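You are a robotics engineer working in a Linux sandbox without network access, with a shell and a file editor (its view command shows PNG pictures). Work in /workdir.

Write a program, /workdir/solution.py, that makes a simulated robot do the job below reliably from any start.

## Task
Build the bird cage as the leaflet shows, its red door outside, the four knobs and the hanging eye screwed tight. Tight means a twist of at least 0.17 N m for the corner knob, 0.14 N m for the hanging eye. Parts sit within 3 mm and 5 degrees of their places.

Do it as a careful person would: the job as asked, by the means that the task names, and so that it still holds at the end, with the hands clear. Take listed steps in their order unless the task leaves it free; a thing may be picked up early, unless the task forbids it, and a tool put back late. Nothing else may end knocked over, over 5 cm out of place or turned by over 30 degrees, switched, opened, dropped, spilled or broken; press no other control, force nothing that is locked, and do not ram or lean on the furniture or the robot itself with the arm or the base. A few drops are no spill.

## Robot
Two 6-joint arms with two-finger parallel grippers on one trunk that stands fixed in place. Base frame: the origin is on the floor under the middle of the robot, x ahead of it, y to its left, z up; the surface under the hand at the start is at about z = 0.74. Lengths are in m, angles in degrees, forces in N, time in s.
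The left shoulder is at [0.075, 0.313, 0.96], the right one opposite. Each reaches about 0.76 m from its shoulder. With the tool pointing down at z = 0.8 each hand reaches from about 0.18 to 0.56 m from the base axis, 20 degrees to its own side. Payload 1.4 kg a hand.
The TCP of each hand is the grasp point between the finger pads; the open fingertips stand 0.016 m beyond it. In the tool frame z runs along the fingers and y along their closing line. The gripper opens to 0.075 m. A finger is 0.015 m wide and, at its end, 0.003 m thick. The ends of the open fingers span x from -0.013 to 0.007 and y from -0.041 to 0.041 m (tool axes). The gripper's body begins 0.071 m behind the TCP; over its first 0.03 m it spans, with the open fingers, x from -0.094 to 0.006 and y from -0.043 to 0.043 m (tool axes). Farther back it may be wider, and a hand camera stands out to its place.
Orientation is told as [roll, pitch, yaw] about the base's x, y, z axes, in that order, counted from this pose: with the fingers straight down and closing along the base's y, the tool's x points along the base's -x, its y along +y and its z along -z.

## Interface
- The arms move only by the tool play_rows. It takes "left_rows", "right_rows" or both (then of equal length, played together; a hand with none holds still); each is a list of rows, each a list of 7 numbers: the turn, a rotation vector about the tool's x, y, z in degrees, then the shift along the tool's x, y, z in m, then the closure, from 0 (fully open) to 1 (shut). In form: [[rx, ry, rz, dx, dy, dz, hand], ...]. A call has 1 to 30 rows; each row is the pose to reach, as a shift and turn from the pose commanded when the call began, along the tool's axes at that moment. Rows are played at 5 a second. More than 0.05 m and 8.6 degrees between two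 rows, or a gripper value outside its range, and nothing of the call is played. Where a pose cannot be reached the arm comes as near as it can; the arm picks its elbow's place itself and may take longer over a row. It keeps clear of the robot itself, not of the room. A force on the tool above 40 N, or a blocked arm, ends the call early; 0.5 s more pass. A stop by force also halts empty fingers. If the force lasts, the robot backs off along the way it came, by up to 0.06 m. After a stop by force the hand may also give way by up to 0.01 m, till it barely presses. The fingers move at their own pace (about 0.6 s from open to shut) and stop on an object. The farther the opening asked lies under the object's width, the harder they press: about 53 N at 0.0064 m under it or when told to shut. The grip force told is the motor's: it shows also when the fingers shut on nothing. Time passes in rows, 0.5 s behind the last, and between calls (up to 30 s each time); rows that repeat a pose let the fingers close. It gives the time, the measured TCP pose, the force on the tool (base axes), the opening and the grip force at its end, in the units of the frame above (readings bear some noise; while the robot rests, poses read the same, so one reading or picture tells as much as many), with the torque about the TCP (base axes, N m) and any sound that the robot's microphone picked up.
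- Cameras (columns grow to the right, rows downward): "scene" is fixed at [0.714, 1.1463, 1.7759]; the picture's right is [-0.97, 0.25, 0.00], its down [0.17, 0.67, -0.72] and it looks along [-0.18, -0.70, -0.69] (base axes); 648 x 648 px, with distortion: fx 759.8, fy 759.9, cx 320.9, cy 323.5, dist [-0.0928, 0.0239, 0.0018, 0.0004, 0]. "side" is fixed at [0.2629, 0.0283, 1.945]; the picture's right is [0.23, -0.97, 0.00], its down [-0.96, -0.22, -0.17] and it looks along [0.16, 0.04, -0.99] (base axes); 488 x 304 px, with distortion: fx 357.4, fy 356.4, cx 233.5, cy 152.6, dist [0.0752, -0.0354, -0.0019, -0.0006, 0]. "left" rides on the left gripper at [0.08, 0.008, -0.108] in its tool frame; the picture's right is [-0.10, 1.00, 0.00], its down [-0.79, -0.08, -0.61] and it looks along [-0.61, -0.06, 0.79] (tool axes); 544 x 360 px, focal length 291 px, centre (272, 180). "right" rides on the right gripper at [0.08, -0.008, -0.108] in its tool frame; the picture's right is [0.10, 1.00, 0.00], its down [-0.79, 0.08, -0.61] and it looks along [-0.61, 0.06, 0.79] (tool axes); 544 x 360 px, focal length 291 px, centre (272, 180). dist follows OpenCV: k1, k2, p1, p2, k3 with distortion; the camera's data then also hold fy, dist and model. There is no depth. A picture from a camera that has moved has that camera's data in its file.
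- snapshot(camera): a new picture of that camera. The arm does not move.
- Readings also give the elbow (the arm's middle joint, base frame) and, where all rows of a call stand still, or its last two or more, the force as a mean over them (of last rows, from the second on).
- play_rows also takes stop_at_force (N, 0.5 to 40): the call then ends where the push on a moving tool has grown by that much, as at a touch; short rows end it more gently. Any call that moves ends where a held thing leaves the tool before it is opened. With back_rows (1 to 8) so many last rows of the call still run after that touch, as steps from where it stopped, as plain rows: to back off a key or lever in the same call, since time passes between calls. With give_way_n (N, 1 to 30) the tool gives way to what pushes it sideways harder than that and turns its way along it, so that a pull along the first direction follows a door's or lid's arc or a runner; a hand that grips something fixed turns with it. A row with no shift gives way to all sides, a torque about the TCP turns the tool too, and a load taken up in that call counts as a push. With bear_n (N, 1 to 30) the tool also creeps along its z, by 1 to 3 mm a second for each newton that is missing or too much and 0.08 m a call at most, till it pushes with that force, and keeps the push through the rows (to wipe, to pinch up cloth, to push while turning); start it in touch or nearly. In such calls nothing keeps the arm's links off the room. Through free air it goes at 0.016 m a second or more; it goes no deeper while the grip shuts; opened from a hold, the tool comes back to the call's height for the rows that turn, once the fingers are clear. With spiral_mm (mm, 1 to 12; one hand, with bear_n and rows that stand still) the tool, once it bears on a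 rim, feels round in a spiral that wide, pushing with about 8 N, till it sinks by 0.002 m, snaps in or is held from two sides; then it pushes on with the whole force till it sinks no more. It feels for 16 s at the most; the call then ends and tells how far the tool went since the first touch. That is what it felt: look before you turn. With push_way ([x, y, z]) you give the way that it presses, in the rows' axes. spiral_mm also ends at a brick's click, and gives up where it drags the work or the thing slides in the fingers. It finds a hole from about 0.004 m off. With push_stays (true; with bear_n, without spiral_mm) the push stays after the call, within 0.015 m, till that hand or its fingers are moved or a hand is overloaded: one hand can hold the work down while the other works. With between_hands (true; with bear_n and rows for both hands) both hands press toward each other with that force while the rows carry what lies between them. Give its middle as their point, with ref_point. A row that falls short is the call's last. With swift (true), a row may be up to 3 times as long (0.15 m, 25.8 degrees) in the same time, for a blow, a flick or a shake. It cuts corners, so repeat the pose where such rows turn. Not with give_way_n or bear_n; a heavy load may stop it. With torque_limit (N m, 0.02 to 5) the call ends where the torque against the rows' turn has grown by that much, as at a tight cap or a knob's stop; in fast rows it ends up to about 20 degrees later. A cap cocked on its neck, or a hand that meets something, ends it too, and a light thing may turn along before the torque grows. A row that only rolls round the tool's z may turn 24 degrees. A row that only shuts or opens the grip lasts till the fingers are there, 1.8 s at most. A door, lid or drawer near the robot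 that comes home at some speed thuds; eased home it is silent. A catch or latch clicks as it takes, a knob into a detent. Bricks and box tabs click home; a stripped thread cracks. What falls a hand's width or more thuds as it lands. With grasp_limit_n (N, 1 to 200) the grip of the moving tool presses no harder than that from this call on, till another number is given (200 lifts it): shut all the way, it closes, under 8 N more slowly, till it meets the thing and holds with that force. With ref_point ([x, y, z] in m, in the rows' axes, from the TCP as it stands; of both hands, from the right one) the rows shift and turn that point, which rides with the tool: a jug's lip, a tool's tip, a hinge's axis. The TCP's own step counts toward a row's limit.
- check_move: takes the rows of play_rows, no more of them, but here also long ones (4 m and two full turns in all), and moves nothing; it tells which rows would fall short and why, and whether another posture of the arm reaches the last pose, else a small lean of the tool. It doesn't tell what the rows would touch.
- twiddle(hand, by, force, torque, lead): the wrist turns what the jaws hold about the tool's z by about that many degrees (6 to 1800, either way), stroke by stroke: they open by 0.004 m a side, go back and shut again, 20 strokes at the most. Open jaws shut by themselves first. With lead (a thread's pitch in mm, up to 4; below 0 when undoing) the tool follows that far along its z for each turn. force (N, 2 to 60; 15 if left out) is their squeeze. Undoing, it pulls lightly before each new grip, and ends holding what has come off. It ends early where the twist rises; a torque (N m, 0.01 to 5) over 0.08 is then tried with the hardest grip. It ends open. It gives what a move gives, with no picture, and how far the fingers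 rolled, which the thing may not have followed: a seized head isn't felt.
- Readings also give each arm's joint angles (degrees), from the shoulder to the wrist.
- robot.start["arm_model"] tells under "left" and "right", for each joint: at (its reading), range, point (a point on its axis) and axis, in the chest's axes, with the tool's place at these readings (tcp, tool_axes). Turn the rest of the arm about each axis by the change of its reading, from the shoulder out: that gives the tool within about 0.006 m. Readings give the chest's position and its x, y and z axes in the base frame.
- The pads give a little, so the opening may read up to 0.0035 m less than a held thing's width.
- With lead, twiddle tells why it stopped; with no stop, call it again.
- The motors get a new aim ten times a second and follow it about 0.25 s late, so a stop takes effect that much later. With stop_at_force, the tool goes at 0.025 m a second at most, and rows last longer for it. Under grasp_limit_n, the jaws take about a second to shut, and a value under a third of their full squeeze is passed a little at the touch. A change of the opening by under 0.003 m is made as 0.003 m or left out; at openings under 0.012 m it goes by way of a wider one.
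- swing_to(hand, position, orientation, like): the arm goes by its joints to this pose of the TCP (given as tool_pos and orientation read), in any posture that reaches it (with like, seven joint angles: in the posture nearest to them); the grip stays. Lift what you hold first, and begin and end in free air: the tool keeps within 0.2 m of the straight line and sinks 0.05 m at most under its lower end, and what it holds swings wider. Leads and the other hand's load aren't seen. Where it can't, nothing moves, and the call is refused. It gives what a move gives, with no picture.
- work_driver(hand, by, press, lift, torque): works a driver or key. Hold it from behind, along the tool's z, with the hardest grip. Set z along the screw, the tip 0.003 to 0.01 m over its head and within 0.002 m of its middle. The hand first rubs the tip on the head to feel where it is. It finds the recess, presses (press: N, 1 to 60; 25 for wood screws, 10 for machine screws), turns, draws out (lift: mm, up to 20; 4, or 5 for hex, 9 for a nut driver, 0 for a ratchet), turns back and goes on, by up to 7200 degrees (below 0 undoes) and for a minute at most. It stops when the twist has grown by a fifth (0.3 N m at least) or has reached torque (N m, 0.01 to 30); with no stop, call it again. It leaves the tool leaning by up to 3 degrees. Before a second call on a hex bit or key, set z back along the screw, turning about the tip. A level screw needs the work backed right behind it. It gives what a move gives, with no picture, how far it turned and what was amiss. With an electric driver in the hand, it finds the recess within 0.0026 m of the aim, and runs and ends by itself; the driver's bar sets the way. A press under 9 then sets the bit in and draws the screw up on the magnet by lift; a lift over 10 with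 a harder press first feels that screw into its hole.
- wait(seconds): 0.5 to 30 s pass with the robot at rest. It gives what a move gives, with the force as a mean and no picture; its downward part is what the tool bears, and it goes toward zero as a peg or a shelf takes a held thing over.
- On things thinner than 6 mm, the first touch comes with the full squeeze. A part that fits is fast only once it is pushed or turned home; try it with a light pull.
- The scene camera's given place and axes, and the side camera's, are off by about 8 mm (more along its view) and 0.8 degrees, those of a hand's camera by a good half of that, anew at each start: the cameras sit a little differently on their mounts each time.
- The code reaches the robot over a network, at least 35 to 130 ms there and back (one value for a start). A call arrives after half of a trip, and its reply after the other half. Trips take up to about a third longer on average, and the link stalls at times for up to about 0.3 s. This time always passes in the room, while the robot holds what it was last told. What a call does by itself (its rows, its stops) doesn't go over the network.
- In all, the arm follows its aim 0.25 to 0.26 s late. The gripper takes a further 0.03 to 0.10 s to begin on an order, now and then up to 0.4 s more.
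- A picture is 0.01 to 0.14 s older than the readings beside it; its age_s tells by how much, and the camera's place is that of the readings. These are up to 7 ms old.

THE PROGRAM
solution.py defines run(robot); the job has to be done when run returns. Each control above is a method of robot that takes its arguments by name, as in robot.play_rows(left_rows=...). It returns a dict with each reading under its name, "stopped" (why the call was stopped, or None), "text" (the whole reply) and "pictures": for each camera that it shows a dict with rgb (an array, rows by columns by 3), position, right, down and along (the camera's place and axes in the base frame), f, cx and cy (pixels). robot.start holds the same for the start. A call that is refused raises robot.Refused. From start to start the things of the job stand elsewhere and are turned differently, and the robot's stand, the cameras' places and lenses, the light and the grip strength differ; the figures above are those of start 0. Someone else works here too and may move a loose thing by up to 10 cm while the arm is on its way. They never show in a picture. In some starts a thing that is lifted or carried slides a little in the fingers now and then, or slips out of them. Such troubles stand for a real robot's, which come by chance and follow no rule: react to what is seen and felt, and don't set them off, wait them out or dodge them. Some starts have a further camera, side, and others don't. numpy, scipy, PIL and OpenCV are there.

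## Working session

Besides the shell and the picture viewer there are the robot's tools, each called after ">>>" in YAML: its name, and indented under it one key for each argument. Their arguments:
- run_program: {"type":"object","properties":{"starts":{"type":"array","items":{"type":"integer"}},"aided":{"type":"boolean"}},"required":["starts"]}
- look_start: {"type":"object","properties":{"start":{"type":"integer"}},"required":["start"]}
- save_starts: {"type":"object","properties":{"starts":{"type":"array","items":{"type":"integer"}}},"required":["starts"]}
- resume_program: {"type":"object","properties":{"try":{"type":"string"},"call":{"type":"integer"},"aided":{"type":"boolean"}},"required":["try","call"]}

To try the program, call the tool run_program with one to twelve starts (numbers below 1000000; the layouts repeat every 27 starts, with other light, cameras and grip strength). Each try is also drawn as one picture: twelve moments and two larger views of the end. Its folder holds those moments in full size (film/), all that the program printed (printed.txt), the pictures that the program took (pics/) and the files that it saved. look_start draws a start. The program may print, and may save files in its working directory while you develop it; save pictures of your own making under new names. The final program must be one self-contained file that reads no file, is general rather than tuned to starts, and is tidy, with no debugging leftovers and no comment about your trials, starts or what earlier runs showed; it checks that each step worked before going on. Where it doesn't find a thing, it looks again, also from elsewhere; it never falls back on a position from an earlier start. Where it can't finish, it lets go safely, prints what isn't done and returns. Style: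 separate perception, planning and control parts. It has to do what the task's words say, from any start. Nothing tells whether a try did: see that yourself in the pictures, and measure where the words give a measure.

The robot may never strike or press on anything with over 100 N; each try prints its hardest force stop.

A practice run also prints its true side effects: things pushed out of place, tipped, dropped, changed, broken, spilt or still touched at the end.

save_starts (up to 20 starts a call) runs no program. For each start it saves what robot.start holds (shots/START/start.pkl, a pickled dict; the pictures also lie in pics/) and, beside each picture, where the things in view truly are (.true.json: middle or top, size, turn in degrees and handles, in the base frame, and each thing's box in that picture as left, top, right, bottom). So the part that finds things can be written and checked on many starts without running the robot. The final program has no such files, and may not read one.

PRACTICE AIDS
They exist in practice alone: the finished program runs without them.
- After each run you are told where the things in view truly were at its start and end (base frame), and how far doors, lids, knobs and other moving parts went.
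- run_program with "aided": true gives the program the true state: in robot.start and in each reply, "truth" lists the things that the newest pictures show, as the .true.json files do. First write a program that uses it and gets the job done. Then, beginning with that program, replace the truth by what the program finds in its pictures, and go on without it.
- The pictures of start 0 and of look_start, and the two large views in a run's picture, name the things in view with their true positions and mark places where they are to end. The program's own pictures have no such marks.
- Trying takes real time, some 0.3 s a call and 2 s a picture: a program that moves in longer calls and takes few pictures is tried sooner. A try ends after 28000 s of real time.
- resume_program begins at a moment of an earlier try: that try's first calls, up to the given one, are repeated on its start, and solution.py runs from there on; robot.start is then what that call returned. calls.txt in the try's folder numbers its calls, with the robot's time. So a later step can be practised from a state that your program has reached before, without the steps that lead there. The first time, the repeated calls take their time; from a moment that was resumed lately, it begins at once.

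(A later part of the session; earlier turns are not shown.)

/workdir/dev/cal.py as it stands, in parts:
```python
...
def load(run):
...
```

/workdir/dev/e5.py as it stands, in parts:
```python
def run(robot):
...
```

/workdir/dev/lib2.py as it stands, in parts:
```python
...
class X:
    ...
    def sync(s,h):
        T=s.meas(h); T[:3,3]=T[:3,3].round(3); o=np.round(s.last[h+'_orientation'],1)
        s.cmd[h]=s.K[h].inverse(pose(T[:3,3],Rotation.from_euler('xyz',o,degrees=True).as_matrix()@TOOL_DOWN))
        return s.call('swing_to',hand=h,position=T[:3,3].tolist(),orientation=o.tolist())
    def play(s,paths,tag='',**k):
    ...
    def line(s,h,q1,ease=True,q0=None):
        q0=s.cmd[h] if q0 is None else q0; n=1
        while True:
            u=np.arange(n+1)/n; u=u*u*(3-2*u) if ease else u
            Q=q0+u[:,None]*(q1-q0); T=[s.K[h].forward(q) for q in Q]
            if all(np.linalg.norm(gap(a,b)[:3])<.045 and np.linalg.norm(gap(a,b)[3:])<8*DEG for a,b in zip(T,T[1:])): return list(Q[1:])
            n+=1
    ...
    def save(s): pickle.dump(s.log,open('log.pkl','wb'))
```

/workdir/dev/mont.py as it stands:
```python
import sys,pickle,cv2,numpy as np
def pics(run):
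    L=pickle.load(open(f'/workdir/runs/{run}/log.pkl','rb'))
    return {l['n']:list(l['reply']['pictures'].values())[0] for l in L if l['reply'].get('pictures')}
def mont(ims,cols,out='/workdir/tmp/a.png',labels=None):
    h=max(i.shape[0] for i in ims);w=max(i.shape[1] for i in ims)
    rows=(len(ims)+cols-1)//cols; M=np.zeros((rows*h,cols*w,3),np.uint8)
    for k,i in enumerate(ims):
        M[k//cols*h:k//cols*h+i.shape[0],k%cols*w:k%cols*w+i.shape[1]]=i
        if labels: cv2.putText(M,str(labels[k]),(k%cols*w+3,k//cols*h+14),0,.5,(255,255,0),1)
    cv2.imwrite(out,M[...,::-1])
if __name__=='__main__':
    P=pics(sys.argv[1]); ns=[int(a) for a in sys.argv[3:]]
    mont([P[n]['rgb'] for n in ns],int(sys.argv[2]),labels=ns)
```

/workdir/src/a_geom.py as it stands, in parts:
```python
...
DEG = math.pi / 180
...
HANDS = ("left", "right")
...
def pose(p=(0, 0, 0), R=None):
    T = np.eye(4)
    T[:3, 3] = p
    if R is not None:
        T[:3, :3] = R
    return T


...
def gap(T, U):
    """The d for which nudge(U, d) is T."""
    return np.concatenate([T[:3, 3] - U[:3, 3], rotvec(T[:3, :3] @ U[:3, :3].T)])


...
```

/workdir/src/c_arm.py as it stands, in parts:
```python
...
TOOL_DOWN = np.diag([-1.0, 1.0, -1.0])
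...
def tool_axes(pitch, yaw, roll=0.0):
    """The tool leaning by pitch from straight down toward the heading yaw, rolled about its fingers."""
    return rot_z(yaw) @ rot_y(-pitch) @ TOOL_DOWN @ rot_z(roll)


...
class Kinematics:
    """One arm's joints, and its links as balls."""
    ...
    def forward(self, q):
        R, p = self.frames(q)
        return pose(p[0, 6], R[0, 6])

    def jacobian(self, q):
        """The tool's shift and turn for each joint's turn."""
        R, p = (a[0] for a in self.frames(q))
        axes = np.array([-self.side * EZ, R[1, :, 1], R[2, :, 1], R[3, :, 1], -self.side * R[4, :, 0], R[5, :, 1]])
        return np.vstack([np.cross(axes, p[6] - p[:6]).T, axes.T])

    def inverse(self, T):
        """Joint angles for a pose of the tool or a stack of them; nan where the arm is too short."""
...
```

```bash
cd /workdir/dev; df -h /workdir | tail -1; cat > fr.py <<'EOF'
from cal import *
np.set_printoptions(precision=2,suppress=True,linewidth=200)
import matplotlib
EOF
python3 -c "import matplotlib" ; cat > fr.py <<'EOF'
from cal import *
np.set_printoptions(precision=2,suppress=True,linewidth=200)
def meas(r,h): return pose(r[h+'_tool_pos'],Rotation.from_euler('xyz',r[h+'_orientation'],degrees=True).as_matrix()@TOOL_DOWN)
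for run in('007_start1','007_start2','007_start3'):
  L=pickle.load(open(f'../runs/{run}/log.pkl','rb'))
  for h in HANDS:
    K=Kinematics(h); rows=[]; prev=None; pq=None; dd=[]
    for l in L:
        if l['name']=='snapshot': continue
        r=l['reply']; q=np.delete(np.array(r[h+'_joint angles']),2); q2=K.inverse(meas(r,h))/DEG; c=l['cmd'][h]/DEG; dd.append(q2-q)
        if prev is not None: rows.append((l['tag'],c-prev,q2-c,q2-pq,q2))
        prev=c;pq=q2
    print(run,h,'ik-vs-read',np.mean(dd,0),np.std(dd,0))
    for tag in('big','small'):
        R=[r for r in rows if r[0]==tag]; dc=np.array([r[1] for r in R]); lag=np.array([r[2] for r in R]); dq=np.array([r[3] for r in R])
        m=np.abs(dq)>(2 if tag=='big' else .15)
        up=[lag[m[:,j]&(dq[:,j]>0),j] for j in range(6)]; dn=[lag[m[:,j]&(dq[:,j]<0),j] for j in range(6)]
        print(' ',tag,'up',np.array([u.mean() for u in up]),np.array([u.std() for u in up]),'dn',np.array([u.mean() for u in dn]),np.array([u.std() for u in dn]))
    print('  wait dq',np.abs([r[3] for r in rows if r[0]=='wait']).mean(0))
    if run.endswith('1') and h=='left':
        for r in rows[:36]: print(r[0][:3],r[1].round(1),r[2],r[3].round(2) if r[0]!='big' else '')
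print(L[5]['reply']['text'])
EOF
python3 fr.py
```

```text
/dev/vda        252G  2.4G   79G   3% /
007_start1 left ik-vs-read [ 0.    0.   -0.04  0.03  0.01  0.  ] [0.04 0.05 0.07 0.06 0.05 0.05]
  big up [-0.19 -0.66 -0.27 -0.28 -0.29 -0.18] [0.16 0.33 0.48 0.31 0.16 0.22] dn [0.28 0.44 0.69 0.18 0.27 0.35] [0.25 0.32 0.54 0.48 0.18 0.26]
  small up [-0.07 -0.38 -0.23 -0.09 -0.27 -0.16] [0.21 0.29 0.48 0.18 0.13 0.22] dn [0.27 0.53 0.28 0.21 0.15 0.36] [0.23 0.21 0.35 0.26 0.16 0.3 ]
  wait dq [0.01 0.01 0.02 0.02 0.01 0.02]
 [0. 0. 0. 0. 0. 0.] [ 0.02 -0.04  0.15 -0.12 -0.    0.02] [0. 0. 0. 0. 0. 0.]
 [ 42.2 -17.3  -8.9 -13.8  -0.6  42.3] [-0.38 -0.4   1.43  0.17  0.06 -0.3 ] [ 41.81 -17.64  -7.65 -13.54  -0.5   41.99]
big [ 38.2  25.  -11.6  20.1  18.  -33.6] [-0.13 -1.13  1.18 -0.56 -0.44  0.33] 
sma [ 0.8 -1.5  1.4 -1.3  1.2  1.1] [-0.09  0.36 -0.2   0.29 -0.34 -0.01] [ 0.82 -0.01 -0.01 -0.48  1.29  0.71]
sma [-0.3 -0.2 -1.5 -0.9  0.9  1. ] [ 0.16  0.34  0.93  0.03 -0.23 -0.13] [-0.05 -0.21 -0.34 -1.19  1.03  0.86]
sma [-0.5 -0.7  0.6 -1.6  0.8  1.4] [ 0.35  0.86  0.14  0.43 -0.3  -0.04] [-0.3  -0.17 -0.24 -1.16  0.7   1.45]
sma [ 1.5 -1.5  1.6  0.2  0.5  0.2] [-0.1   0.56 -0.47  0.41 -0.18  0.14] [ 1.06 -1.85  0.97  0.14  0.64  0.36]
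big [-17.5  13.4  -7.   -4.5  -2.1   8.4] [ 0.67 -0.85  0.41  0.41  0.37  0.05] 
wai [0. 0. 0. 0. 0. 0.] [ 0.68 -0.8   0.34  0.47  0.39  0.17] [ 0.01  0.05 -0.07  0.06  0.02  0.12]
big [-30.2  -8.1  -5.7  12.7 -29.5 -64.5] [ 0.61  0.67  0.35 -0.2   0.36  0.6 ] 
big [ 13.6 -18.4  25.6  -7.5  -4.4  38.1] [ 0.18  0.91 -0.63  0.08  0.28  0.25] 
wai [0. 0. 0. 0. 0. 0.] [ 0.18  0.91 -0.63  0.08  0.28  0.25] [0. 0. 0. 0. 0. 0.]
sma [-1.2 -1.1 -0.6  0.5  1.1  0.1] [ 0.31  0.55 -0.11 -0.24 -0.29 -0.11] [-1.1  -1.48 -0.06  0.19  0.51 -0.25]
sma [-1.5 -0.9  1.3 -1.5 -0.7 -1.2] [ 0.37  0.75 -0.63  0.2   0.24  0.29] [-1.43 -0.65  0.79 -1.04 -0.18 -0.84]
sma [-1.4  1.4 -0.4  1.4  1.2 -0.2] [ 0.41 -0.27 -0.05 -0.07 -0.09  0.21] [-1.38  0.4   0.17  1.09  0.85 -0.3 ]
sma [-1.3 -1.6 -1.1  0.9  0.3  1.6] [ 0.55  0.91  0.39 -0.25 -0.1  -0.29] [-1.13 -0.39 -0.7   0.77  0.29  1.09]
big [  7.2  24.2 -20.9   6.7  14.4  39. ] [-0.28 -0.9   0.77 -0.41 -0.32 -0.43] 
big [-18.6 -13.4  15.5  -6.2  -1.6  21. ] [ 0.4   0.52 -0.04  0.08  0.2  -0.28] 
wai [0. 0. 0. 0. 0. 0.] [ 0.38  0.52 -0.05  0.08  0.2  -0.3 ] [-0.02  0.   -0.    0.   -0.   -0.02]
big [ 22.4 -16.4  30.3 -35.6  25.1 -56.6] [-0.13  0.14 -0.18  0.27 -0.32  0.37] 
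sma [ 0.8 -1.3 -1.2 -1.4 -0.2 -1.2] [-0.05  0.41  0.6   0.41  0.1   0.46] [ 0.84 -1.02 -0.44 -1.29  0.22 -1.11]
sma [-0.9  0.6  0.3 -1.2 -0.5  0.5] [ 0.34 -0.26  0.43  0.17  0.46 -0.17] [-0.55 -0.04  0.14 -1.48 -0.18 -0.08]
sma [-0.3 -0.6 -0.3 -1.1 -1.5  0.5] [ 0.01  0.38  0.2   0.8   0.02 -0.47] [-0.63  0.02 -0.57 -0.42 -1.92  0.18]
sma [-1.5 -0.9 -1.5  0.3  1.5 -1.2] [-0.08  0.45  0.58  0.03 -0.4  -0.04] [-1.56 -0.86 -1.09 -0.52  1.04 -0.74]
big [-24.   -8.7  -8.4  17.1 -22.2 -39.6] [ 0.72  0.14  1.06 -0.65  0.78  0.77] 
wai [0. 0. 0. 0. 0. 0.] [ 0.72  0.14  1.03 -0.63  0.78  0.77] [ 0.    0.01 -0.03  0.02  0.    0.  ]
big [ 29.8  23.7 -12.1  16.9  -6.4  77.2] [-0.06 -0.27  0.53 -0.19  0.41 -0.07] 
big [-33.2 -16.8  -4.4   8.3  -3.8 -91.4] [ 0.45  0.25  0.63 -0.58  0.34  0.58] 
wai [0. 0. 0. 0. 0. 0.] [ 0.42  0.25  0.63 -0.59  0.37  0.64] [-0.03 -0.    0.   -0.01  0.03  0.07]
sma [ 0.2 -0.3 -0.2  1.3 -0.5  0.8] [ 0.19  0.44  0.08  0.08  0.14 -0.16] [-0.07 -0.1  -0.8   1.95 -0.75  0.02]
sma [-1.1  1.2  0.9  1.5  1.1 -0.5] [ 0.29 -0.17 -0.48 -0.18 -0.22  0.02] [-1.03  0.61  0.32  1.27  0.79 -0.29]
sma [ 1.   1.2 -0.3  1.3 -1.4 -1.2] [ 0.3  -0.27 -0.14 -0.26  0.44  0.84] [ 0.96  1.13  0.05  1.24 -0.8  -0.42]
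sma [-1.5 -0.4 -0.9  0.2 -0.3 -1. ] [ 0.93  0.42 -0.11  0.03  0.69  0.98] [-0.85  0.29 -0.88  0.48 -0.07 -0.85]
big [ 24.2  54.7 -48.6  -8.2  -8.8  -3.2] [-0.38 -1.37  2.21 -1.02  0.18  0.09] 
big [-0.1  4.6 -4.   1.1  5.7 -4.6] [-0.18 -0.73  1.58 -0.86 -0.36  0.17] 
wai [0. 0. 0. 0. 0. 0.] [-0.18 -0.72  1.53 -0.83 -0.36  0.17] [ 0.    0.01 -0.05  0.03  0.    0.  ]
007_start1 right ik-vs-read [ 0.   -0.01 -0.01  0.02 -0.01 -0.  ] [0.04 0.05 0.06 0.05 0.04 0.05]
  big up [-0.17 -0.72 -0.33 -0.1  -0.38 -0.18] [0.22 0.26 0.4  0.76 0.2  0.37] dn [0.43 0.49 0.71 0.37 0.1  0.37] [0.86 0.28 0.82 0.32 1.01 0.53]
  small up [-0.18 -0.52 -0.26 -0.21 -0.22 -0.19] [0.25 0.19 0.35 0.25 0.2  0.22] dn [0.21 0.49 0.65 0.23 0.24 0.15] [0.2  0.21 0.33 0.19 0.17 0.23]
  wait dq [0.02 0.04 0.05 0.05 0.02 0.04]
007_start2 left ik-vs-read [ 0.01 -0.01 -0.02  0.02  0.   -0.  ] [0.04 0.05 0.07 0.06 0.04 0.05]
  big up [-0.23 -0.48 -0.46 -0.27 -0.38 -0.35] [0.18 0.26 0.25 0.42 0.16 0.16] dn [0.28 0.54 0.38 0.3  0.39 0.36] [0.15 0.23 0.52 0.29 0.15 0.2 ]
  small up [-0.25 -0.31 -0.19 -0.09 -0.31 -0.22] [0.2  0.43 0.49 0.26 0.14 0.16] dn [0.18 0.65 0.   0.25 0.32 0.2 ] [0.2  0.29 0.51 0.33 0.19 0.21]
  wait dq [0.02 0.03 0.06 0.05 0.01 0.03]
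007_start2 right ik-vs-read [-0.   -0.01 -0.    0.01  0.   -0.  ] [0.04 0.06 0.08 0.07 0.04 0.05]
  big up [-0.16 -0.57 -0.34 -0.23 -0.29 -0.28] [0.22 0.32 0.47 0.35 0.18 0.2 ] dn [0.28 0.51 0.56 0.23 0.35 0.33] [0.17 0.22 0.44 0.26 0.12 0.21]
  small up [-0.12 -0.55 -0.26 -0.07 -0.18 -0.13] [0.2  0.41 0.47 0.49 0.17 0.22] dn [0.24 0.62 0.24 0.31 0.28 0.2 ] [0.16 0.31 0.74 0.3  0.14 0.19]
  wait dq [0.01 0.02 0.04 0.03 0.01 0.01]
007_start3 left ik-vs-read [-0.   -0.   -0.02  0.03  0.   -0.  ] [0.04 0.05 0.06 0.05 0.04 0.05]
  big up [-0.2  -0.46 -0.23 -0.19 -0.36 -0.32] [0.13 0.21 0.19 0.17 0.14 0.21] dn [0.22 0.33 0.37 0.29 0.36 0.32] [0.14 0.18 0.28 0.22 0.16 0.12]
  small up [-0.29 -0.45 -0.09 -0.19 -0.34 -0.2 ] [0.11 0.21 0.19 0.12 0.11 0.17] dn [0.18 0.37 0.45 0.22 0.31 0.23] [0.14 0.16 0.24 0.22 0.15 0.2 ]
  wait dq [0.01 0.02 0.03 0.02 0.01 0.03]
007_start3 right ik-vs-read [-0.   -0.   -0.02  0.03 -0.    0.  ] [0.04 0.05 0.06 0.05 0.05 0.05]
  big up [-0.19 -0.58 -0.22 -0.25 -0.51 -0.23] [0.14 0.36 0.23 0.4  0.14 0.18] dn [0.11 0.48 0.5  0.21 0.31 0.2 ] [0.13 0.19 0.53 0.21 0.15 0.18]
  small up [-0.21 -0.7  -0.   -0.26 -0.35 -0.23] [0.15 0.23 0.29 0.3  0.16 0.15] dn [ 0.18  0.52  0.66 -0.03  0.33  0.25] [0.13 0.12 0.36 0.27 0.13 0.14]
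  wait dq [0.03 0.03 0.04 0.02 0.03 0.05]
takenTraceback (most recent call last):
  File "<string>", line 1, in <module>
    import matplotlib
ModuleNotFoundError: No module named 'matplotlib'
```

```bash
cd /workdir/dev; cat > fr2.py <<'EOF'
from cal import *
np.set_printoptions(precision=2,suppress=True,linewidth=200)
def meas(r,h): return pose(r[h+'_tool_pos'],Rotation.from_euler('xyz',r[h+'_orientation'],degrees=True).as_matrix()@TOOL_DOWN)
d=np.array([.23,.55,.4,.25,.33,.28])
for run,h in(('007_start1','left'),('007_start3','right')):
    L=pickle.load(open(f'../runs/{run}/log.pkl','rb'))
    K=Kinematics(h); pq=None; n=0
    for l in L:
        if l['name']=='snapshot': continue
        r=l['reply']; q=K.inverse(meas(r,h)); c=l['cmd'][h]
        if pq is not None and l['tag']!='wait' and n<40:
            n+=1; s=np.sign(q-pq); e=q-c+s*d*DEG; J=K.jacobian(q); g=J@e; raw=J@(q-c)
            print(l['tag'][:3],'raw',raw[:3]*1e3,raw[3:]/DEG,'res',g[:3]*1e3,g[3:]/DEG,'min dq',(np.abs(q-pq).min()/DEG).round(1),'F',r[h+'_contact_force'],r[h+'_wrist_torque'], len(l['args'].get(h+'_rows',[])))
        pq=q
print({k:v for k,v in L[5]['reply'].items()})
EOF
python3 fr2.py
```

```text
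 raw [-0.1 -0.2 -0.5] [0. 0. 0.] res [-0.1 -0.2 -0.5] [0. 0. 0.] min dq 0.0 F [-0.3, 1.2, -0.2] [-0.03, 0.01, 0.02] 0
 raw [-4.67  2.47 -7.07] [0.23 1.2  0.19] res [-4.12  0.03 -1.28] [-0.2  -0.   -0.03] min dq 0.5 F [-1.4, 0.5, -2.9] [0.02, 0.0, -0.03] 10
big raw [-2.96  1.51  0.11] [-0.74 -0.18  0.39] res [-2.04  0.51 -0.51] [-0.16 -0.03 -0.06] min dq 11.9 F [-3.1, 2.8, -2.1] [-0.06, -0.01, 0.05] 11
sma raw [-0.35 -0.2  -1.43] [0.02 0.57 0.04] res [ 0.68 -1.78  3.43] [-0.56 -0.62  0.12] min dq 0.0 F [2.5, -2.0, 1.6] [0.01, 0.05, -0.04] 1
sma raw [-2.78  0.41 -6.09] [ 0.68  1.18 -0.32] res [-0.68  1.26 -1.11] [ 0.09 -0.    0.22] min dq 0.1 F [-1.2, 2.9, -2.3] [-0.03, 0.04, -0.04] 1
sma raw [-2.01 -1.86 -5.61] [ 0.67  1.3  -0.44] res [ 0.05 -0.96 -0.53] [0.08 0.11 0.11] min dq 0.2 F [1.7, -1.5, -1.2] [-0.02, 0.06, -0.05] 1
sma raw [ 0.38 -0.33 -1.17] [0.13 0.48 0.18] res [-2.22  1.03  0.26] [0.34 0.3  0.28] min dq 0.1 F [3.3, -1.7, 2.9] [-0.03, 0.04, -0.04] 1
big raw [-3.99 -2.01  3.83] [ 0.3  -0.19 -0.56] res [-1.5  -2.6   1.75] [-0.11 -0.22 -0.13] min dq 1.5 F [-5.0, 1.7, -2.7] [0.05, -0.05, -0.07] 5
big raw [ 0.87 -2.78 -5.68] [0.13 0.95 0.04] res [ 0.27 -2.33 -0.57] [-0.05  0.17 -0.06] min dq 5.7 F [1.2, -1.2, -0.7] [0.0, -0.02, 0.06] 9
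big raw [ 2.7  -0.43 -1.11] [0.27 0.39 0.11] res [ 1.33 -2.51 -0.41] [-0.14  0.1   0.08] min dq 4.5 F [2.8, 0.0, 1.7] [0.04, 0.0, -0.04] 9
sma raw [ 1.88 -2.39 -1.73] [-0.24  0.2  -0.47] res [ 1.85 -0.18  2.4 ] [ 0.08 -0.6  -0.44] min dq 0.1 F [3.4, -0.5, 2.8] [-0.01, 0.03, -0.03] 1
sma raw [ 1.91 -1.28 -0.39] [ 0.19  0.38 -0.04] res [ 1.16 -0.99  0.27] [-0.09 -0.07 -0.15] min dq 0.2 F [3.2, -0.2, 1.9] [0.02, 0.06, 0.04] 1
sma raw [-0.11 -2.27  1.42] [-0.14 -0.33 -0.22] res [-1.63 -0.04 -2.94] [ 0.27  0.79 -0.19] min dq 0.2 F [-2.4, -0.3, -2.2] [-0.01, -0.06, 0.0] 1
sma raw [ 0.99 -2.68 -5.61] [-0.02  0.99 -0.85] res [ 0.45 -0.77 -1.51] [ 0.23  0.35 -0.28] min dq 0.3 F [-1.0, -0.6, -2.8] [-0.05, -0.03, 0.02] 1
big raw [-1.64  1.18  1.44] [-0.35 -0.49 -0.17] res [-0.86  0.55  0.29] [ 0.01 -0.13 -0.1 ] min dq 6.4 F [-4.3, 0.5, -2.5] [-0.02, -0.02, -0.06] 7
big raw [ 0.41 -1.09 -2.17] [ 0.12  0.59 -0.65] res [-0.4  -1.3  -1.34] [-0.15  0.12 -0.18] min dq 1.1 F [4.0, -0.2, 1.3] [0.02, 0.02, -0.03] 14
big raw [-0.29 -0.25 -0.59] [-0.42  0.15  0.27] res [-1.11 -0.34  0.7 ] [-0.07 -0.21 -0.02] min dq 16.8 F [4.6, -1.3, 2.8] [-0.03, 0.01, 0.07] 11
sma raw [-3.58  1.01 -6.15] [0.13 1.23 0.45] res [-1.5   0.31 -0.17] [0.31 0.09 0.18] min dq 0.2 F [0.8, -0.5, -1.1] [-0.02, 0.07, 0.03] 1
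sma raw [-2.25 -0.14 -0.79] [ 0.54  0.32 -0.22] res [-3.17  0.61 -0.41] [ 0.35  0.07 -0.38] min dq 0.0 F [-0.4, -0.9, 0.9] [0.02, 0.02, 0.02] 1
sma raw [-2.95  0.8  -4.17] [ 0.54  1.49 -0.35] res [-0.34  0.6  -4.7 ] [ 0.09  1.37 -0.09] min dq 0.0 F [-0.4, -0.9, -1.2] [0.06, 0.04, 0.01] 1
sma raw [-1.46 -0.27 -6.43] [-0.13  1.1  -0.18] res [-0.08  1.73 -0.14] [ 0.11 -0.03  0.04] min dq 0.5 F [1.5, -0.2, -1.2] [-0.05, 0.06, -0.02] 1
big raw [ 0.28 -1.61 -5.91] [0.04 0.52 0.36] res [-0.68 -1.56 -1.25] [ 0.11 -0.17  0.17] min dq 8.0 F [2.8, -0.7, -0.4] [0.02, -0.04, 0.08] 6
big raw [-0.99  1.82 -1.14] [ 0.41 -0.05  0.05] res [-0.78 -0.57 -1.76] [0.17 0.45 0.04] min dq 6.8 F [-3.7, 2.2, -3.0] [0.01, -0.01, -0.06] 12
big raw [ 1.54 -0.63 -3.76] [-0.01  0.39  0.21] res [ 0.29 -0.94  0.5 ] [ 0.02 -0.38  0.06] min dq 3.9 F [0.1, -2.0, -2.9] [0.03, -0.01, 0.08] 9
sma raw [ 0.86 -0.24 -2.34] [ 0.01  0.6  -0.29] res [-0.81 -0.65  1.68] [-0.17 -0.16  0.08] min dq 0.0 F [1.2, 0.4, -0.5] [0.03, -0.06, -0.01] 1
sma raw [ 2.08 -1.36  3.52] [ 0.07 -0.86 -0.33] res [ 0.91  0.37 -1.17] [ 0.07  0.37 -0.27] min dq 0.3 F [0.3, -0.5, 0.4] [0.0, -0.05, -0.01] 1
sma raw [0.22 0.13 2.15] [ 0.35 -0.46  0.62] res [ 0.42 -1.98 -2.64] [-0.24  0.57  0.04] min dq 0.1 F [0.2, 1.3, 0.6] [0.02, -0.01, -0.01] 1
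sma raw [ 1.2  -1.76 -1.25] [0.23 0.59 0.19] res [ 2.38 -1.33 -1.82] [-0.12  0.85  0.07] min dq 0.1 F [0.9, 0.1, 0.2] [-0.01, 0.04, 0.0] 1
big raw [-2.71  4.15  0.74] [ 0.13 -0.17  0.52] res [-0.25  0.86 -1.21] [-0.11 -0.34 -0.07] min dq 4.1 F [-10.7, 0.2, -4.7] [-0.02, -0.05, -0.02] 12
big raw [-1.31  0.73 -1.22] [-0.39  0.05  0.24] res [-0.81 -0.52 -4.12] [ 0.02  0.36 -0.16] min dq 0.1 F [-2.5, -0.2, -1.9] [0.0, -0.02, 0.01] 10
big raw [ 1.82 -0.9  -3.13] [-0.1   0.85 -0.43] res [ 0.29  1.52 -1.34] [0.13 0.46 0.18] min dq 3.9 F [3.3, -0.6, 1.9] [-0.05, 0.08, -0.03] 11
sma raw [0.61 0.81 5.37] [ 0.   -0.94  0.19] res [ 1.87 -1.65 -0.24] [-0.23 -0.26 -0.42] min dq 0.0 F [-0.3, -0.3, 1.7] [0.02, 0.02, 0.01] 1
sma raw [ 3.61 -0.83 -0.02] [ 0.37  0.09 -0.52] res [ 2.29 -0.33  1.4 ] [-0.02 -0.32 -0.15] min dq 0.1 F [2.6, -1.1, 2.0] [0.04, -0.04, 0.0] 1
sma raw [ 4.36 -1.33  0.24] [-0.14 -0.4  -0.29] res [1.18 1.09 1.55] [ 0.25 -0.29 -0.22] min dq 0.0 F [1.5, -0.6, 1.8] [-0.02, 0.04, -0.02] 1
sma raw [ 0.36 -0.4  -6.09] [ 0.19  1.02 -0.26] res [ 1.46  0.19 -0.3 ] [-0.15 -0.18  0.13] min dq 0.0 F [-3.6, -1.2, -4.0] [0.07, 0.0, 0.05] 1
big raw [ 3.59 -1.09 -1.36] [-0.41 -0.06 -0.23] res [ 0.65  0.24 -0.82] [-0.14 -0.09 -0.11] min dq 2.9 F [2.1, -0.7, 0.5] [-0.02, 0.01, -0.03] 16
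big raw [-0.84 -1.82  1.77] [-0.1  -0.33 -0.6 ] res [ 0.16  0.46 -0.01] [ 0.24  0.05 -0.08] min dq 1.7 F [-6.5, 0.3, -1.9] [0.01, 0.01, -0.07] 25
big raw [-0.3   0.19  3.47] [ 0.    0.39 -0.21] res [-1.2   0.17  4.46] [ 0.01 -0.08 -0.07] min dq 0.8 F [3.6, -1.1, 1.9] [0.0, 0.08, -0.03] 4
sma raw [-1.05 -1.58  0.52] [ 0.07  0.45 -0.5 ] res [-1.49 -1.02  1.82] [-0.48  0.25 -0.11] min dq 0.1 F [3.1, -1.1, 1.7] [0.04, 0.08, -0.03] 1
sma raw [-2.11  0.72 -0.16] [ 0.17 -0.01 -0.52] res [-0.9   0.5  -0.96] [-0.03  0.51 -0.12] min dq 0.0 F [-2.6, -0.1, -1.5] [0.02, -0.04, -0.02] 1
 raw [ 0.4  0.1 -0.5] [-0. -0.  0.] res [ 0.4  0.1 -0.5] [-0. -0.  0.] min dq 0.0 F [0.6, 0.3, -0.6] [0.02, 0.04, 0.0] 0
 raw [ 0.89  1.2  -2.1 ] [0.15 0.6  0.13] res [-0.34  0.65 -1.16] [0.23 0.2  0.32] min dq 0.4 F [2.2, 1.4, 2.2] [0.01, 0.03, -0.03] 9
big raw [-1.29 -3.04  1.85] [ 0.18 -0.66 -0.42] res [-1.25 -0.32 -0.34] [ 0.3  -0.23  0.16] min dq 6.6 F [-8.1, -3.7, -6.0] [0.04, -0.06, -0.04] 10
sma raw [ 0.2  -2.01  4.01] [ 0.27 -1.08  0.08] res [ 0.44 -1.01  1.95] [-0.12 -0.77 -0.03] min dq 0.1 F [-6.3, -3.5, -2.3] [0.06, -0.02, 0.04] 1
sma raw [-1.47 -2.47  2.96] [ 0.54 -0.1  -0.4 ] res [-3.07 -2.45 -2.68] [-0.23  0.86  0.04] min dq 0.0 F [-6.0, -2.2, -3.9] [0.06, 0.0, -0.03] 1
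sma raw [-3.45 -1.9   1.53] [0.35 0.2  0.08] res [-1.32 -0.15 -0.41] [ 0.13  0.03 -0.03] min dq 0.0 F [-4.4, -1.8, -1.8] [0.04, -0.01, -0.03] 1
sma raw [-2.19  0.14  1.4 ] [-0.33 -0.09 -0.05] res [ 0.78  0.27 -0.7 ] [-0.04 -0.12  0.06] min dq 0.2 F [-6.7, -1.6, -2.7] [0.0, 0.0, 0.01] 1
big raw [ 1.36  0.07 -3.08] [0.03 0.68 0.08] res [-1.55 -0.48 -1.41] [-0.25  0.6  -0.01] min dq 1.4 F [2.8, 1.0, 1.0] [0.0, 0.04, 0.03] 16
big raw [-0.41  1.19 -3.55] [-0.56  0.61 -0.09] res [-1.38  0.32  1.18] [-0.17  0.01  0.03] min dq 0.2 F [1.0, 0.2, -1.6] [0.0, -0.01, -0.01] 30
big raw [-0.41  1.19 -3.45] [-0.6   0.52 -0.2 ] res [-1.6   1.59 -1.67] [-0.75  0.04 -0.32] min dq 0.0 F [0.6, 0.3, -1.1] [-0.03, 0.0, -0.02] 5
big raw [ 0.54 -1.25 -0.34] [-0.44 -0.11  0.04] res [-1.69  0.19  1.04] [ 0.09 -0.2   0.04] min dq 0.2 F [2.3, 1.2, 2.6] [-0.04, -0.03, -0.01] 7
sma raw [ 0.05 -1.59 -5.57] [-0.89  0.73  0.1 ] res [-0.77 -1.51 -0.97] [-0.68  0.01  0.  ] min dq 0.1 F [-1.3, -0.1, -2.1] [-0.01, 0.02, 0.04] 1
sma raw [ 0.27 -0.88 -5.61] [-0.46  0.9  -0.48] res [-0.45 -1.27 -1.05] [-0.31  0.12 -0.04] min dq 0.0 F [-0.6, -0.8, -2.3] [0.0, 0.01, -0.04] 1
sma raw [-2.33  1.17  0.77] [0.3  0.06 0.6 ] res [-0.2   0.21 -0.57] [-0.16  0.22  0.03] min dq 0.1 F [-3.6, -1.8, -3.6] [0.0, 0.01, 0.0] 1
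sma raw [-1.16  1.03 -3.37] [-0.37  0.81  0.65] res [1.25 0.26 1.35] [ 0.16 -0.3   0.07] min dq 0.0 F [1.6, 1.6, 0.2] [0.02, 0.06, 0.03] 1
big raw [ 0.97  0.13 -1.48] [-0.29  0.51 -0.28] res [ 0.21 -0.52  0.05] [-0.07  0.09 -0.13] min dq 4.5 F [2.0, 1.1, 0.2] [0.0, 0.01, -0.04] 14
big raw [ 1.76 -0.63 -4.01] [-0.46  0.62 -0.15] res [0.11 1.26 0.2 ] [ 0.11  0.09 -0.06] min dq 3.6 F [1.1, -0.7, -1.6] [-0.01, -0.05, 0.0] 14
big raw [-2.37 -1.03  0.56] [ 0.65  0.17 -0.3 ] res [ 0.05  1.1  -0.41] [ 0.27 -0.07 -0.08] min dq 3.5 F [-8.0, -3.3, -5.1] [0.05, 0.07, 0.02] 11
sma raw [-0.47 -0.53 -4.48] [0.08 0.72 0.04] res [-0.88  0.67  4.48] [ 0.08 -0.56  0.25] min dq 0.1 F [-5.8, -2.1, -4.1] [-0.05, 0.04, -0.01] 1
sma raw [-0.19 -1.25  6.88] [ 0.79 -0.77 -0.06] res [-0.54 -0.02 -1.43] [-0.03  0.21  0.16] min dq 0.0 F [2.0, 1.1, 2.4] [0.02, 0.01, 0.0] 1
sma raw [ 0.44  1.36 -4.03] [-0.43  0.41  0.26] res [  0.61   0.08 -12.91] [-0.43  1.69  0.03] min dq 0.0 F [1.2, 1.2, 0.3] [0.0, -0.02, -0.03] 1
sma raw [-0.01 -3.11  3.7 ] [ 0.13 -0.68  0.08] res [ 0.55 -1.72 -3.34] [-0.18 -0.05 -0.12] min dq 0.1 F [4.8, 0.6, 3.0] [-0.05, 0.02, 0.04] 1
big raw [ 0.61  0.88 -2.99] [-0.55  0.37  0.46] res [-2.07 -0.66 -1.63] [-0.22  0.64  0.08] min dq 1.7 F [4.0, 1.4, 1.1] [-0.03, -0.01, -0.03] 11
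big raw [ 0.43  1.76 -6.4 ] [ 0.24  1.09 -0.2 ] res [ 0.32 -0.93 -0.78] [ 0.09  0.31 -0.23] min dq 0.4 F [0.3, -0.7, -0.7] [0.05, 0.0, 0.0] 10
big raw [ 0.46 -0.51 -3.52] [-0.19  0.62  0.18] res [-0.67 -0.71 -2.35] [ 0.16  0.26 -0.26] min dq 7.1 F [2.3, -0.2, 1.3] [-0.03, 0.04, 0.02] 16
sma raw [-1.79 -1.8  -6.22] [ 0.05  1.06 -0.53] res [-1.74  0.48 -1.34] [0.28 0.28 0.03] min dq 0.0 F [-4.8, 1.3, -4.9] [-0.02, -0.02, -0.08] 1
sma raw [-0.47 -2.35 -6.8 ] [-0.11  1.   -0.56] res [-0.6  -0.06 -1.89] [0.13 0.22 0.01] min dq 0.2 F [-0.3, -1.7, -2.8] [0.0, -0.02, -0.02] 1
sma raw [ 1.04 -2.25 -2.27] [-0.27  0.34 -0.7 ] res [ 0.29  0.04 -1.02] [-0.02 -0.14 -0.13] min dq 0.1 F [4.6, -1.5, 3.0] [-0.04, 0.0, -0.02] 1
sma raw [-2.47  0.75 -1.94] [ 0.11  0.45 -0.21] res [ 0.81  0.24 -2.72] [ 0.37  0.26 -0.1 ] min dq 0.1 F [-2.5, 1.0, -2.5] [-0.01, 0.0, -0.04] 1
big raw [ 0.71 -0.87 -0.38] [-0.19  0.25  0.04] res [-0.58 -1.24  0.57] [ 0.18 -0.01 -0.12] min dq 3.1 F [1.5, 0.1, 2.7] [-0.1, 0.03, -0.04] 30
big raw [ 0.27 -0.11  0.06] [-0.34  0.1   0.08] res [-1.96  1.67  1.  ] [ 0.03 -0.16  0.38] min dq 0.0 F [0.9, -0.6, 2.3] [-0.01, -0.01, 0.03] 2
big raw [-0.33 -0.1  -3.46] [0.42 0.4  0.01] res [ 0.55  0.65 -2.83] [-0.24  0.56  0.25] min dq 1.2 F [0.3, -1.6, -2.0] [0.1, 0.02, 0.02] 30
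big raw [-0.34 -0.33 -3.17] [0.33 0.64 0.11] res [ 0.52  0.88 -2.31] [-0.37  0.75  0.33] min dq 0.3 F [-0.1, -1.2, -1.1] [-0.01, -0.01, -0.05] 9
big raw [-0.79 -0.09  0.14] [-0.11 -0.69  0.14] res [ 0.18 -0.27 -1.51] [ 0.05 -0.2   0.2 ] min dq 7.7 F [-5.4, -2.1, -2.1] [-0.04, -0.03, -0.02] 7
sma raw [-1.16 -2.74  0.97] [-0.1  -0.2  -0.07] res [ 1.28 -1.24 -0.33] [-0.36 -0.4  -0.13] min dq 0.0 F [-3.3, -2.8, -0.8] [-0.03, 0.02, 0.05] 1
sma raw [-0.59 -0.12  2.44] [ 0.22 -0.16 -0.3 ] res [-0.56  0.29 -2.23] [-0.36  0.35  0.2 ] min dq 0.0 F [-2.1, -1.0, 0.6] [0.02, -0.01, 0.0] 1
sma raw [-0.81 -0.03  1.27] [ 0.42 -0.22 -0.47] res [-0.9   0.34 -3.4 ] [-0.16  0.29  0.04] min dq 0.1 F [-3.5, -2.3, -1.4] [-0.01, -0.02, -0.05] 1
sma raw [-2.45  1.19 -3.45] [0.3  0.72 0.32] res [ 0.23 -0.23  1.74] [ 0.45 -0.52 -0.21] min dq 0.1 F [-1.5, -0.2, -2.6] [0.09, 0.02, -0.05] 1
big raw [ 0.85 -0.21 -1.76] [-0.18  0.32  0.56] res [-2.38  0.72 -1.15] [0.17 0.32 0.06] min dq 0.8 F [3.5, -0.5, 2.6] [-0.04, 0.04, 0.0] 8
big raw [ 0.19 -1.77 -1.2 ] [-0.05  0.54 -0.4 ] res [-1.14  0.73  0.26] [0.08 0.01 0.22] min dq 3.2 F [2.3, -0.5, 2.9] [0.01, 0.08, -0.01] 15
{'stopped': None, 'text': 'taken', 'taken': '', 'pictures': {'left': {'position': array([0.3 , 0.44, 1.09]), 'right': array([ 0.09,  1.  , -0.01]), 'down': array([ 0.74, -0.06,  0.66]), 'along': array([ 0.66, -0.07, -0.75]), 'f': 290.7, 'cx': 272.0, 'cy': 180.0, 'age_s': 0.033, 'rgb': array([[[120,  81,  62],
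        [124,  85,  66],
        [124,  86,  69],
        ...,
        [229, 218, 196],
        [226, 212, 193],
        [225, 211, 193]],

       [[114,  79,  60],
        [120,  83,  64],
        [122,  86,  67],
        ...,
        [227, 216, 194],
        [228, 215, 195],
        [225, 213, 195]],

       [[113,  78,  59],
        [117,  82,  63],
        [121,  83,  65],
        ...,
        [226, 216, 193],
        [226, 215, 195],
        [224, 214, 193]],

       ...,

       [[191, 176, 155],
        [210, 197, 174],
        [214, 200, 177],
        ...,
        [226, 213, 184],
        [225, 214, 183],
        [226, 213, 184]],

       [[117, 100,  80],
        [143, 128, 105],
        [173, 157, 134],
        ...,
        [226, 214, 184],
        [225, 213, 183],
        [226, 211, 184]],

       [[123,  98,  77],
        [108,  88,  66],
        [109,  91,  71],
        ...,
        [228, 214, 184],
        [222, 207, 179],
        [223, 207, 179]]], shape=(360, 544, 3), dtype=uint8)}}}
```

```bash
cd /workdir/dev; grep -E "^(start|wait|ax)" ../runs/006_start6/printed.txt | head -38 | cut -c1-150; cat > e6.py <<'EOF'
def run(robot):
    x=X(robot); np.set_printoptions(precision=2,suppress=True,linewidth=200); h='left'; K=x.K[h]
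    x.sync(h)
    T0=pose([.45,.3,1.05],tool_axes(45*DEG,-20*DEG)); T1=pose([.40,.35,1.1],tool_axes(35*DEG,-10*DEG,.2))
    def rep(t):
        g=gap(x.meas(h),K.forward(x.cmd[h])); print(t,x.last['clock'],g[:3]*1e3,g[3:]/DEG,(K.inverse(x.meas(h))-x.cmd[h])/DEG)
    for i in range(6):
        x.play({h:x.line(h,K.inverse(T1))}); x.play({h:x.line(h,K.inverse(T0))}); rep('rep')
    for i in range(4): x.play({h:[x.cmd[h]]*5}); rep('hold')
    for i in range(30): x.play({h:[x.cmd[h]+np.array([1,1,-1,1,1,1])*.1*DEG]}); rep('step')
    for i in range(16): x.play({h:[x.cmd[h]-np.array([1,1,-1,1,1,1])*.1*DEG]}); rep('back')
    for i in range(10): x.play({h:[x.cmd[h]-np.array([1,1,-1,1,1,1])*.1*DEG*k for k in range(1,6)]}); rep('slow')
    x.save()
EOF
cat ../src/a_geom.py ../src/b_shape.py ../src/c_arm.py lib2.py e6.py > ../solution.py
```

```text
start cmd [-0.  0.  0.] meas [ 0.6 -0.7  3.1] rot [-0.38 -0.5  -0.34] F [-2.7, 0.2, -1.7] 85.5
wait cmd [-0.  0.  0.] meas [ 0.6 -0.7  3.1] rot [-0.38 -0.5  -0.34] F [-2.7, 0.2, -1.4] 87.1
wait cmd [-0.  0.  0.] meas [ 0.7 -0.7  3.2] rot [-0.38 -0.6  -0.34] F [-3.1, 1.3, -0.8] 90.7
ax0 cmd [1. 0. 0.] meas [ 0.9 -0.5  2.2] rot [-0.38 -0.4  -0.34] F [-2.2, -0.2, -0.8] 91.5
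ax0 cmd [2. 0. 0.] meas [ 1.5 -0.5  1.6] rot [-0.38 -0.3  -0.34] F [-6.4, 0.9, -3.1] 92.3
ax0 cmd [3. 0. 0.] meas [1.5 0.  1.5] rot [-0.38 -0.3  -0.24] F [-3.5, 0.3, -2.4] 93.2
ax0 cmd [4. 0. 0.] meas [ 1.7 -0.1  0.9] rot [-0.38 -0.2  -0.34] F [-3.0, 0.6, -1.2] 94.0
ax0 cmd [3. 0. 0.] meas [ 1.7 -0.2  1. ] rot [-0.38 -0.2  -0.34] F [-1.1, 0.3, 0.4] 94.8
ax0 cmd [2. 0. 0.] meas [ 1.6 -0.4  1.1] rot [-0.38 -0.3  -0.34] F [0.2, 0.3, 0.8] 95.6
ax0 cmd [1. 0. 0.] meas [ 1.6 -0.6  1.2] rot [-0.38 -0.2  -0.34] F [1.9, 0.5, 0.1] 96.4
ax0 cmd [-0.  0.  0.] meas [ 1.5 -0.1  1. ] rot [-0.38 -0.2  -0.24] F [3.0, 0.5, 1.9] 97.2
ax0 cmd [-1.  0.  0.] meas [ 0.2  0.4 -0.5] rot [-0.38  0.1  -0.24] F [2.3, 0.5, 1.9] 98.0
ax0 cmd [-2.  0.  0.] meas [-1.5  0.  -3.2] rot [-0.38  0.4  -0.24] F [3.5, 0.4, 1.0] 98.8
ax0 cmd [-0.  0.  0.] meas [-1.4  0.4 -3.3] rot [-0.38  0.5  -0.24] F [-0.7, 0.0, -1.0] 99.6
ax1 cmd [-0.  1.  0.] meas [-1.2  0.6 -3.2] rot [-0.38  0.5  -0.24] F [-0.3, 0.1, -0.9] 100.4
ax1 cmd [-0.  2.  0.] meas [-1.2  1.1 -3.1] rot [-0.38  0.5  -0.14] F [0.0, -0.7, -0.9] 101.2
ax1 cmd [-0.  3.  0.] meas [-0.9  1.9 -2.8] rot [-0.38  0.3  -0.04] F [5.4, 0.0, 2.7] 102.1
ax1 cmd [-0.  4.  0.] meas [-0.7  1.8 -2.9] rot [-0.38  0.3  -0.04] F [-0.4, 0.0, -1.0] 102.9
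ax1 cmd [-0.  3.  0.] meas [-0.6  1.8 -2.9] rot [-0.38  0.3  -0.04] F [-0.2, -0.9, -0.8] 103.7
ax1 cmd [-0.  2.  0.] meas [-0.7  1.4 -2.9] rot [-0.38  0.3  -0.04] F [0.3, -1.0, -0.2] 104.5
ax1 cmd [-0.  1.  0.] meas [-0.7  0.6 -2.8] rot [-0.38  0.3  -0.14] F [-0.3, 0.3, 0.0] 105.3
ax1 cmd [-0.  0.  0.] meas [-0.7  0.2 -2.8] rot [-0.38  0.3  -0.24] F [-0.6, 0.4, -0.4] 106.1
ax1 cmd [-0. -1.  0.] meas [-0.7 -0.1 -2.8] rot [-0.38  0.3  -0.24] F [0.8, 0.6, 0.6] 106.9
ax1 cmd [-0. -2.  0.] meas [-0.8 -0.8 -2.7] rot [-0.38  0.3  -0.24] F [0.6, 1.4, 0.1] 107.7
ax1 cmd [-0.  0.  0.] meas [-0.6  0.2 -2.8] rot [-0.38  0.3  -0.04] F [-1.0, -0.3, -0.5] 108.5
ax2 cmd [-0.  0.  1.] meas [-0.6  0.  -2.7] rot [-0.38  0.3  -0.14] F [-0.9, -1.0, -0.5] 109.3
ax2 cmd [-0.  0.  2.] meas [-0.5  0.  -2.3] rot [-0.38  0.3  -0.14] F [-0.6, -0.4, -1.8] 110.1
ax2 cmd [-0.  0.  3.] meas [-0.5  0.1 -1.9] rot [-0.38  0.2  -0.14] F [-1.8, 0.0, -2.3] 110.9
ax2 cmd [-0.  0.  4.] meas [-0.7  0.3  0.7] rot [-0.19  0.2  -0.17] F [-3.9, 1.3, -2.5] 111.8
ax2 cmd [-0.  0.  3.] meas [-0.6  0.4  0.7] rot [-0.19  0.2  -0.07] F [-2.7, -0.2, -1.8] 112.6
ax2 cmd [-0.  0.  2.] meas [-0.6  0.4  0.7] rot [-0.19  0.2  -0.07] F [-0.7, 0.1, -0.5] 113.4
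ax2 cmd [-0.  0.  1.] meas [-0.2  0.7  0.7] rot [-0.19  0.1  -0.07] F [0.1, 0.5, 1.6] 114.2
ax2 cmd [-0.  0. -0.] meas [0.1 0.7 0.5] rot [-0.19  0.1  -0.07] F [-0.6, 0.6, 1.0] 115.0
ax2 cmd [-0.  0. -1.] meas [ 0.1  0.7 -0.3] rot [-0.19  0.1  -0.07] F [2.5, -0.3, 2.1] 115.8
ax2 cmd [-0.  0. -2.] meas [ 0.3  0.8 -1. ] rot [-0.19  0.   -0.07] F [1.6, 0.1, 2.4] 116.6
ax2 cmd [-0.  0. -0.] meas [ 0.2  0.  -0.7] rot [-0.19  0.   -0.17] F [-0.6, -0.4, -0.1] 117.4
start cmd [0. 0. 0.] meas [0.9 3.8 5.2] rot [-0.28 -0.42  0.61] F [-0.8, 0.2, 1.7] 120.2
wait cmd [0. 0. 0.] meas [0.8 3.8 5. ] rot [-0.28 -0.42  0.51] F [0.4, 0.5, 1.8] 121.8
```

>>> run_program:
  starts: [1]

```text
start 1: the program ran to its end; ended at 75 s after 73 calls; force stops 0; side effects: none; picture: runs/008_start1/film.png
truly, at the start (base frame, m): cage base middle [0.571, 0.163, 0.838], turned 8.0 degrees; cage floor insert middle [0.392, -0.127, 0.753], turned -89.0 degrees; short cage panel middle [0.45, 0.38, 0.823], turned -90.0 degrees; short cage panel middle [0.51, 0.38, 0.823], turned -90.0 degrees; doorway cage panel middle [0.565, 0.38, 0.823], turned -90.0 degrees; long cage panel middle [0.63, 0.38, 0.823], turned -90.0 degrees; cage door middle [0.338, 0.601, 0.745], turned -67.0 degrees; corner post middle [0.38, 0.465, 0.828], turned -90.0 degrees; corner post middle [0.38, 0.408, 0.828], turned -90.0 degrees; corner post middle [0.38, 0.351, 0.828], turned -90.0 degrees; corner post middle [0.38, 0.294, 0.828], turned -90.0 degrees; perch middle [0.43, 0.528, 0.787], turned -90.0 degrees; seed cup middle [0.424, -0.267, 0.755], turned 47.0 degrees; perch middle [0.51, 0.528, 0.787], turned -90.0 degrees; seed cup middle [0.572, -0.37, 0.755], turned -11.0 degrees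; cage roof middle [0.579, -0.153, 0.771], turned -84.0 degrees
truly, at the end (base frame, m): cage base middle [0.571, 0.163, 0.838], turned 8.0 degrees; cage floor insert middle [0.392, -0.127, 0.753], turned -89.0 degrees; short cage panel middle [0.45, 0.38, 0.823], turned -90.0 degrees; short cage panel middle [0.51, 0.38, 0.823], turned -90.0 degrees; doorway cage panel middle [0.565, 0.38, 0.823], turned -90.0 degrees; long cage panel middle [0.63, 0.38, 0.823], turned -90.0 degrees; cage door middle [0.338, 0.601, 0.745], turned -67.0 degrees; corner post middle [0.38, 0.465, 0.828], turned -90.0 degrees; corner post middle [0.38, 0.408, 0.828], turned -90.0 degrees; corner post middle [0.38, 0.351, 0.828], turned -90.0 degrees; corner post middle [0.38, 0.294, 0.828], turned -90.0 degrees; perch middle [0.43, 0.528, 0.787], turned -90.0 degrees; seed cup middle [0.424, -0.267, 0.755], turned 47.0 degrees; perch middle [0.51, 0.528, 0.787], turned -90.0 degrees; seed cup middle [0.572, -0.37, 0.755], turned -11.0 degrees; cage roof middle [0.579, -0.153, 0.771], turned -84.0 degrees
31 -0.37 -0.13] [-0.44 -0.63  0.61 -0.27 -0.61 -0.24]
step 44.8 [-1.21  0.78  1.23] [-0.1  -0.04 -0.3 ] [-0.26 -0.2  -0.07  0.33 -0.43 -0.38]
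step 45.6 [-1.28  1.24  1.48] [-0.11 -0.17 -0.33] [-0.36 -0.3   0.03  0.23 -0.53 -0.48]
back 46.4 [-1.21  0.78  1.33] [-0.1  -0.04 -0.3 ] [-0.26 -0.19 -0.1   0.36 -0.43 -0.38]
back 47.2 [-1.15  0.51  1.17] [-0.08  0.09 -0.26] [-0.2  -0.09 -0.23  0.49 -0.35 -0.31]
back 48.1 [-0.98  0.35  1.02] [-0.1   0.12 -0.12] [-0.14 -0.05 -0.23  0.45 -0.24 -0.15]
back 49.0 [ 0.79 -0.02  1.57] [-0.08 -0.18 -0.15] [-0.06  0.08 -0.35  0.12 -0.2  -0.11]
back 49.8 [ 0.86 -0.49  1.22] [-0.04  0.04 -0.11] [ 0.05  0.26 -0.56  0.35 -0.06 -0.02]
back 50.6 [ 0.93 -0.95  0.97] [-0.03  0.17 -0.07] [ 0.15  0.36 -0.66  0.45  0.04  0.08]
back 51.4 [ 0.9  -0.71  0.72] [-0.02  0.29  0.06] [ 0.15  0.44 -0.73  0.55  0.13  0.17]
back 52.2 [ 1.67 -0.68  0.06] [-0.    0.21  0.17] [ 0.18  0.49 -0.6   0.24  0.23  0.27]
back 53.0 [ 1.74 -0.84 -0.19] [0.   0.34 0.21] [ 0.23  0.6  -0.71  0.35  0.3   0.33]
back 53.9 [ 1.91 -1.31 -0.44] [0.08 0.44 0.21] [ 0.35  0.71 -0.81  0.44  0.44  0.38]
back 54.7 [ 1.79 -1.27 -1.09] [0.09 0.57 0.35] [ 0.38  0.75 -0.76  0.44  0.56  0.5 ]
back 55.5 [ 1.96 -1.23 -1.04] [-0.11  0.55  0.05] [ 0.22  0.83 -0.84  0.49  0.12  0.27]
back 56.3 [ 2.14 -0.39 -1.2 ] [-0.1   0.68  0.19] [ 0.11  0.96 -1.    0.64  0.15  0.28]
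back 57.1 [ 0.32 -1.06 -0.55] [-0.05  0.48  0.26] [ 0.25  0.38 -0.46  0.44  0.31  0.42]
back 57.9 [ 0.3  -0.62 -1.1 ] [-0.05  0.61  0.3 ] [ 0.18  0.48 -0.49  0.52  0.31  0.39]
back 58.7 [ 0.38 -0.58 -1.25] [0.03 0.71 0.41] [ 0.24  0.56 -0.59  0.62  0.48  0.46]
slow 60.4 [ 2.49 -0.78 -1.92] [-0.04  0.65  0.03] [ 0.19  1.   -0.86  0.46  0.15  0.17]
slow 62.0 [ 1.63 -1.47 -1.39] [0.04 0.63 0.3 ] [ 0.41  0.74 -0.7   0.45  0.54  0.49]
slow 63.6 [ 1.29 -1.76 -2.65] [-0.2   0.63  0.19] [ 0.32  0.64 -0.29  0.14  0.23  0.5 ]
slow 65.2 [ 1.18 -0.63 -2.62] [0.08 0.86 0.3 ] [ 0.29  0.8  -0.61  0.54  0.52  0.34]
slow 66.8 [ 1.2  -0.69 -1.89] [-0.19  0.65  0.25] [ 0.16  0.67 -0.5   0.37  0.2   0.41]
slow 68.4 [ 1.24 -0.64 -2.37] [-0.01  0.91  0.2 ] [ 0.25  0.87 -0.75  0.69  0.38  0.28]
slow 70.0 [ 1.71  0.52 -1.84] [-0.11  0.52  0.15] [-0.03  0.73 -0.52  0.28  0.05  0.12]
slow 71.6 [ 0.7  -1.31 -1.61] [-0.    0.69  0.1 ] [ 0.34  0.58 -0.53  0.54  0.37  0.27]
slow 73.2 [ 0.51  0.27 -1.69] [-0.32  0.6   0.26] [-0.07  0.51 -0.36  0.38 -0.03  0.31]
slow 74.8 [ 1.15 -1.14 -1.76] [-0.13  0.72  0.37] [ 0.35  0.64 -0.53  0.43  0.5   0.55]
```

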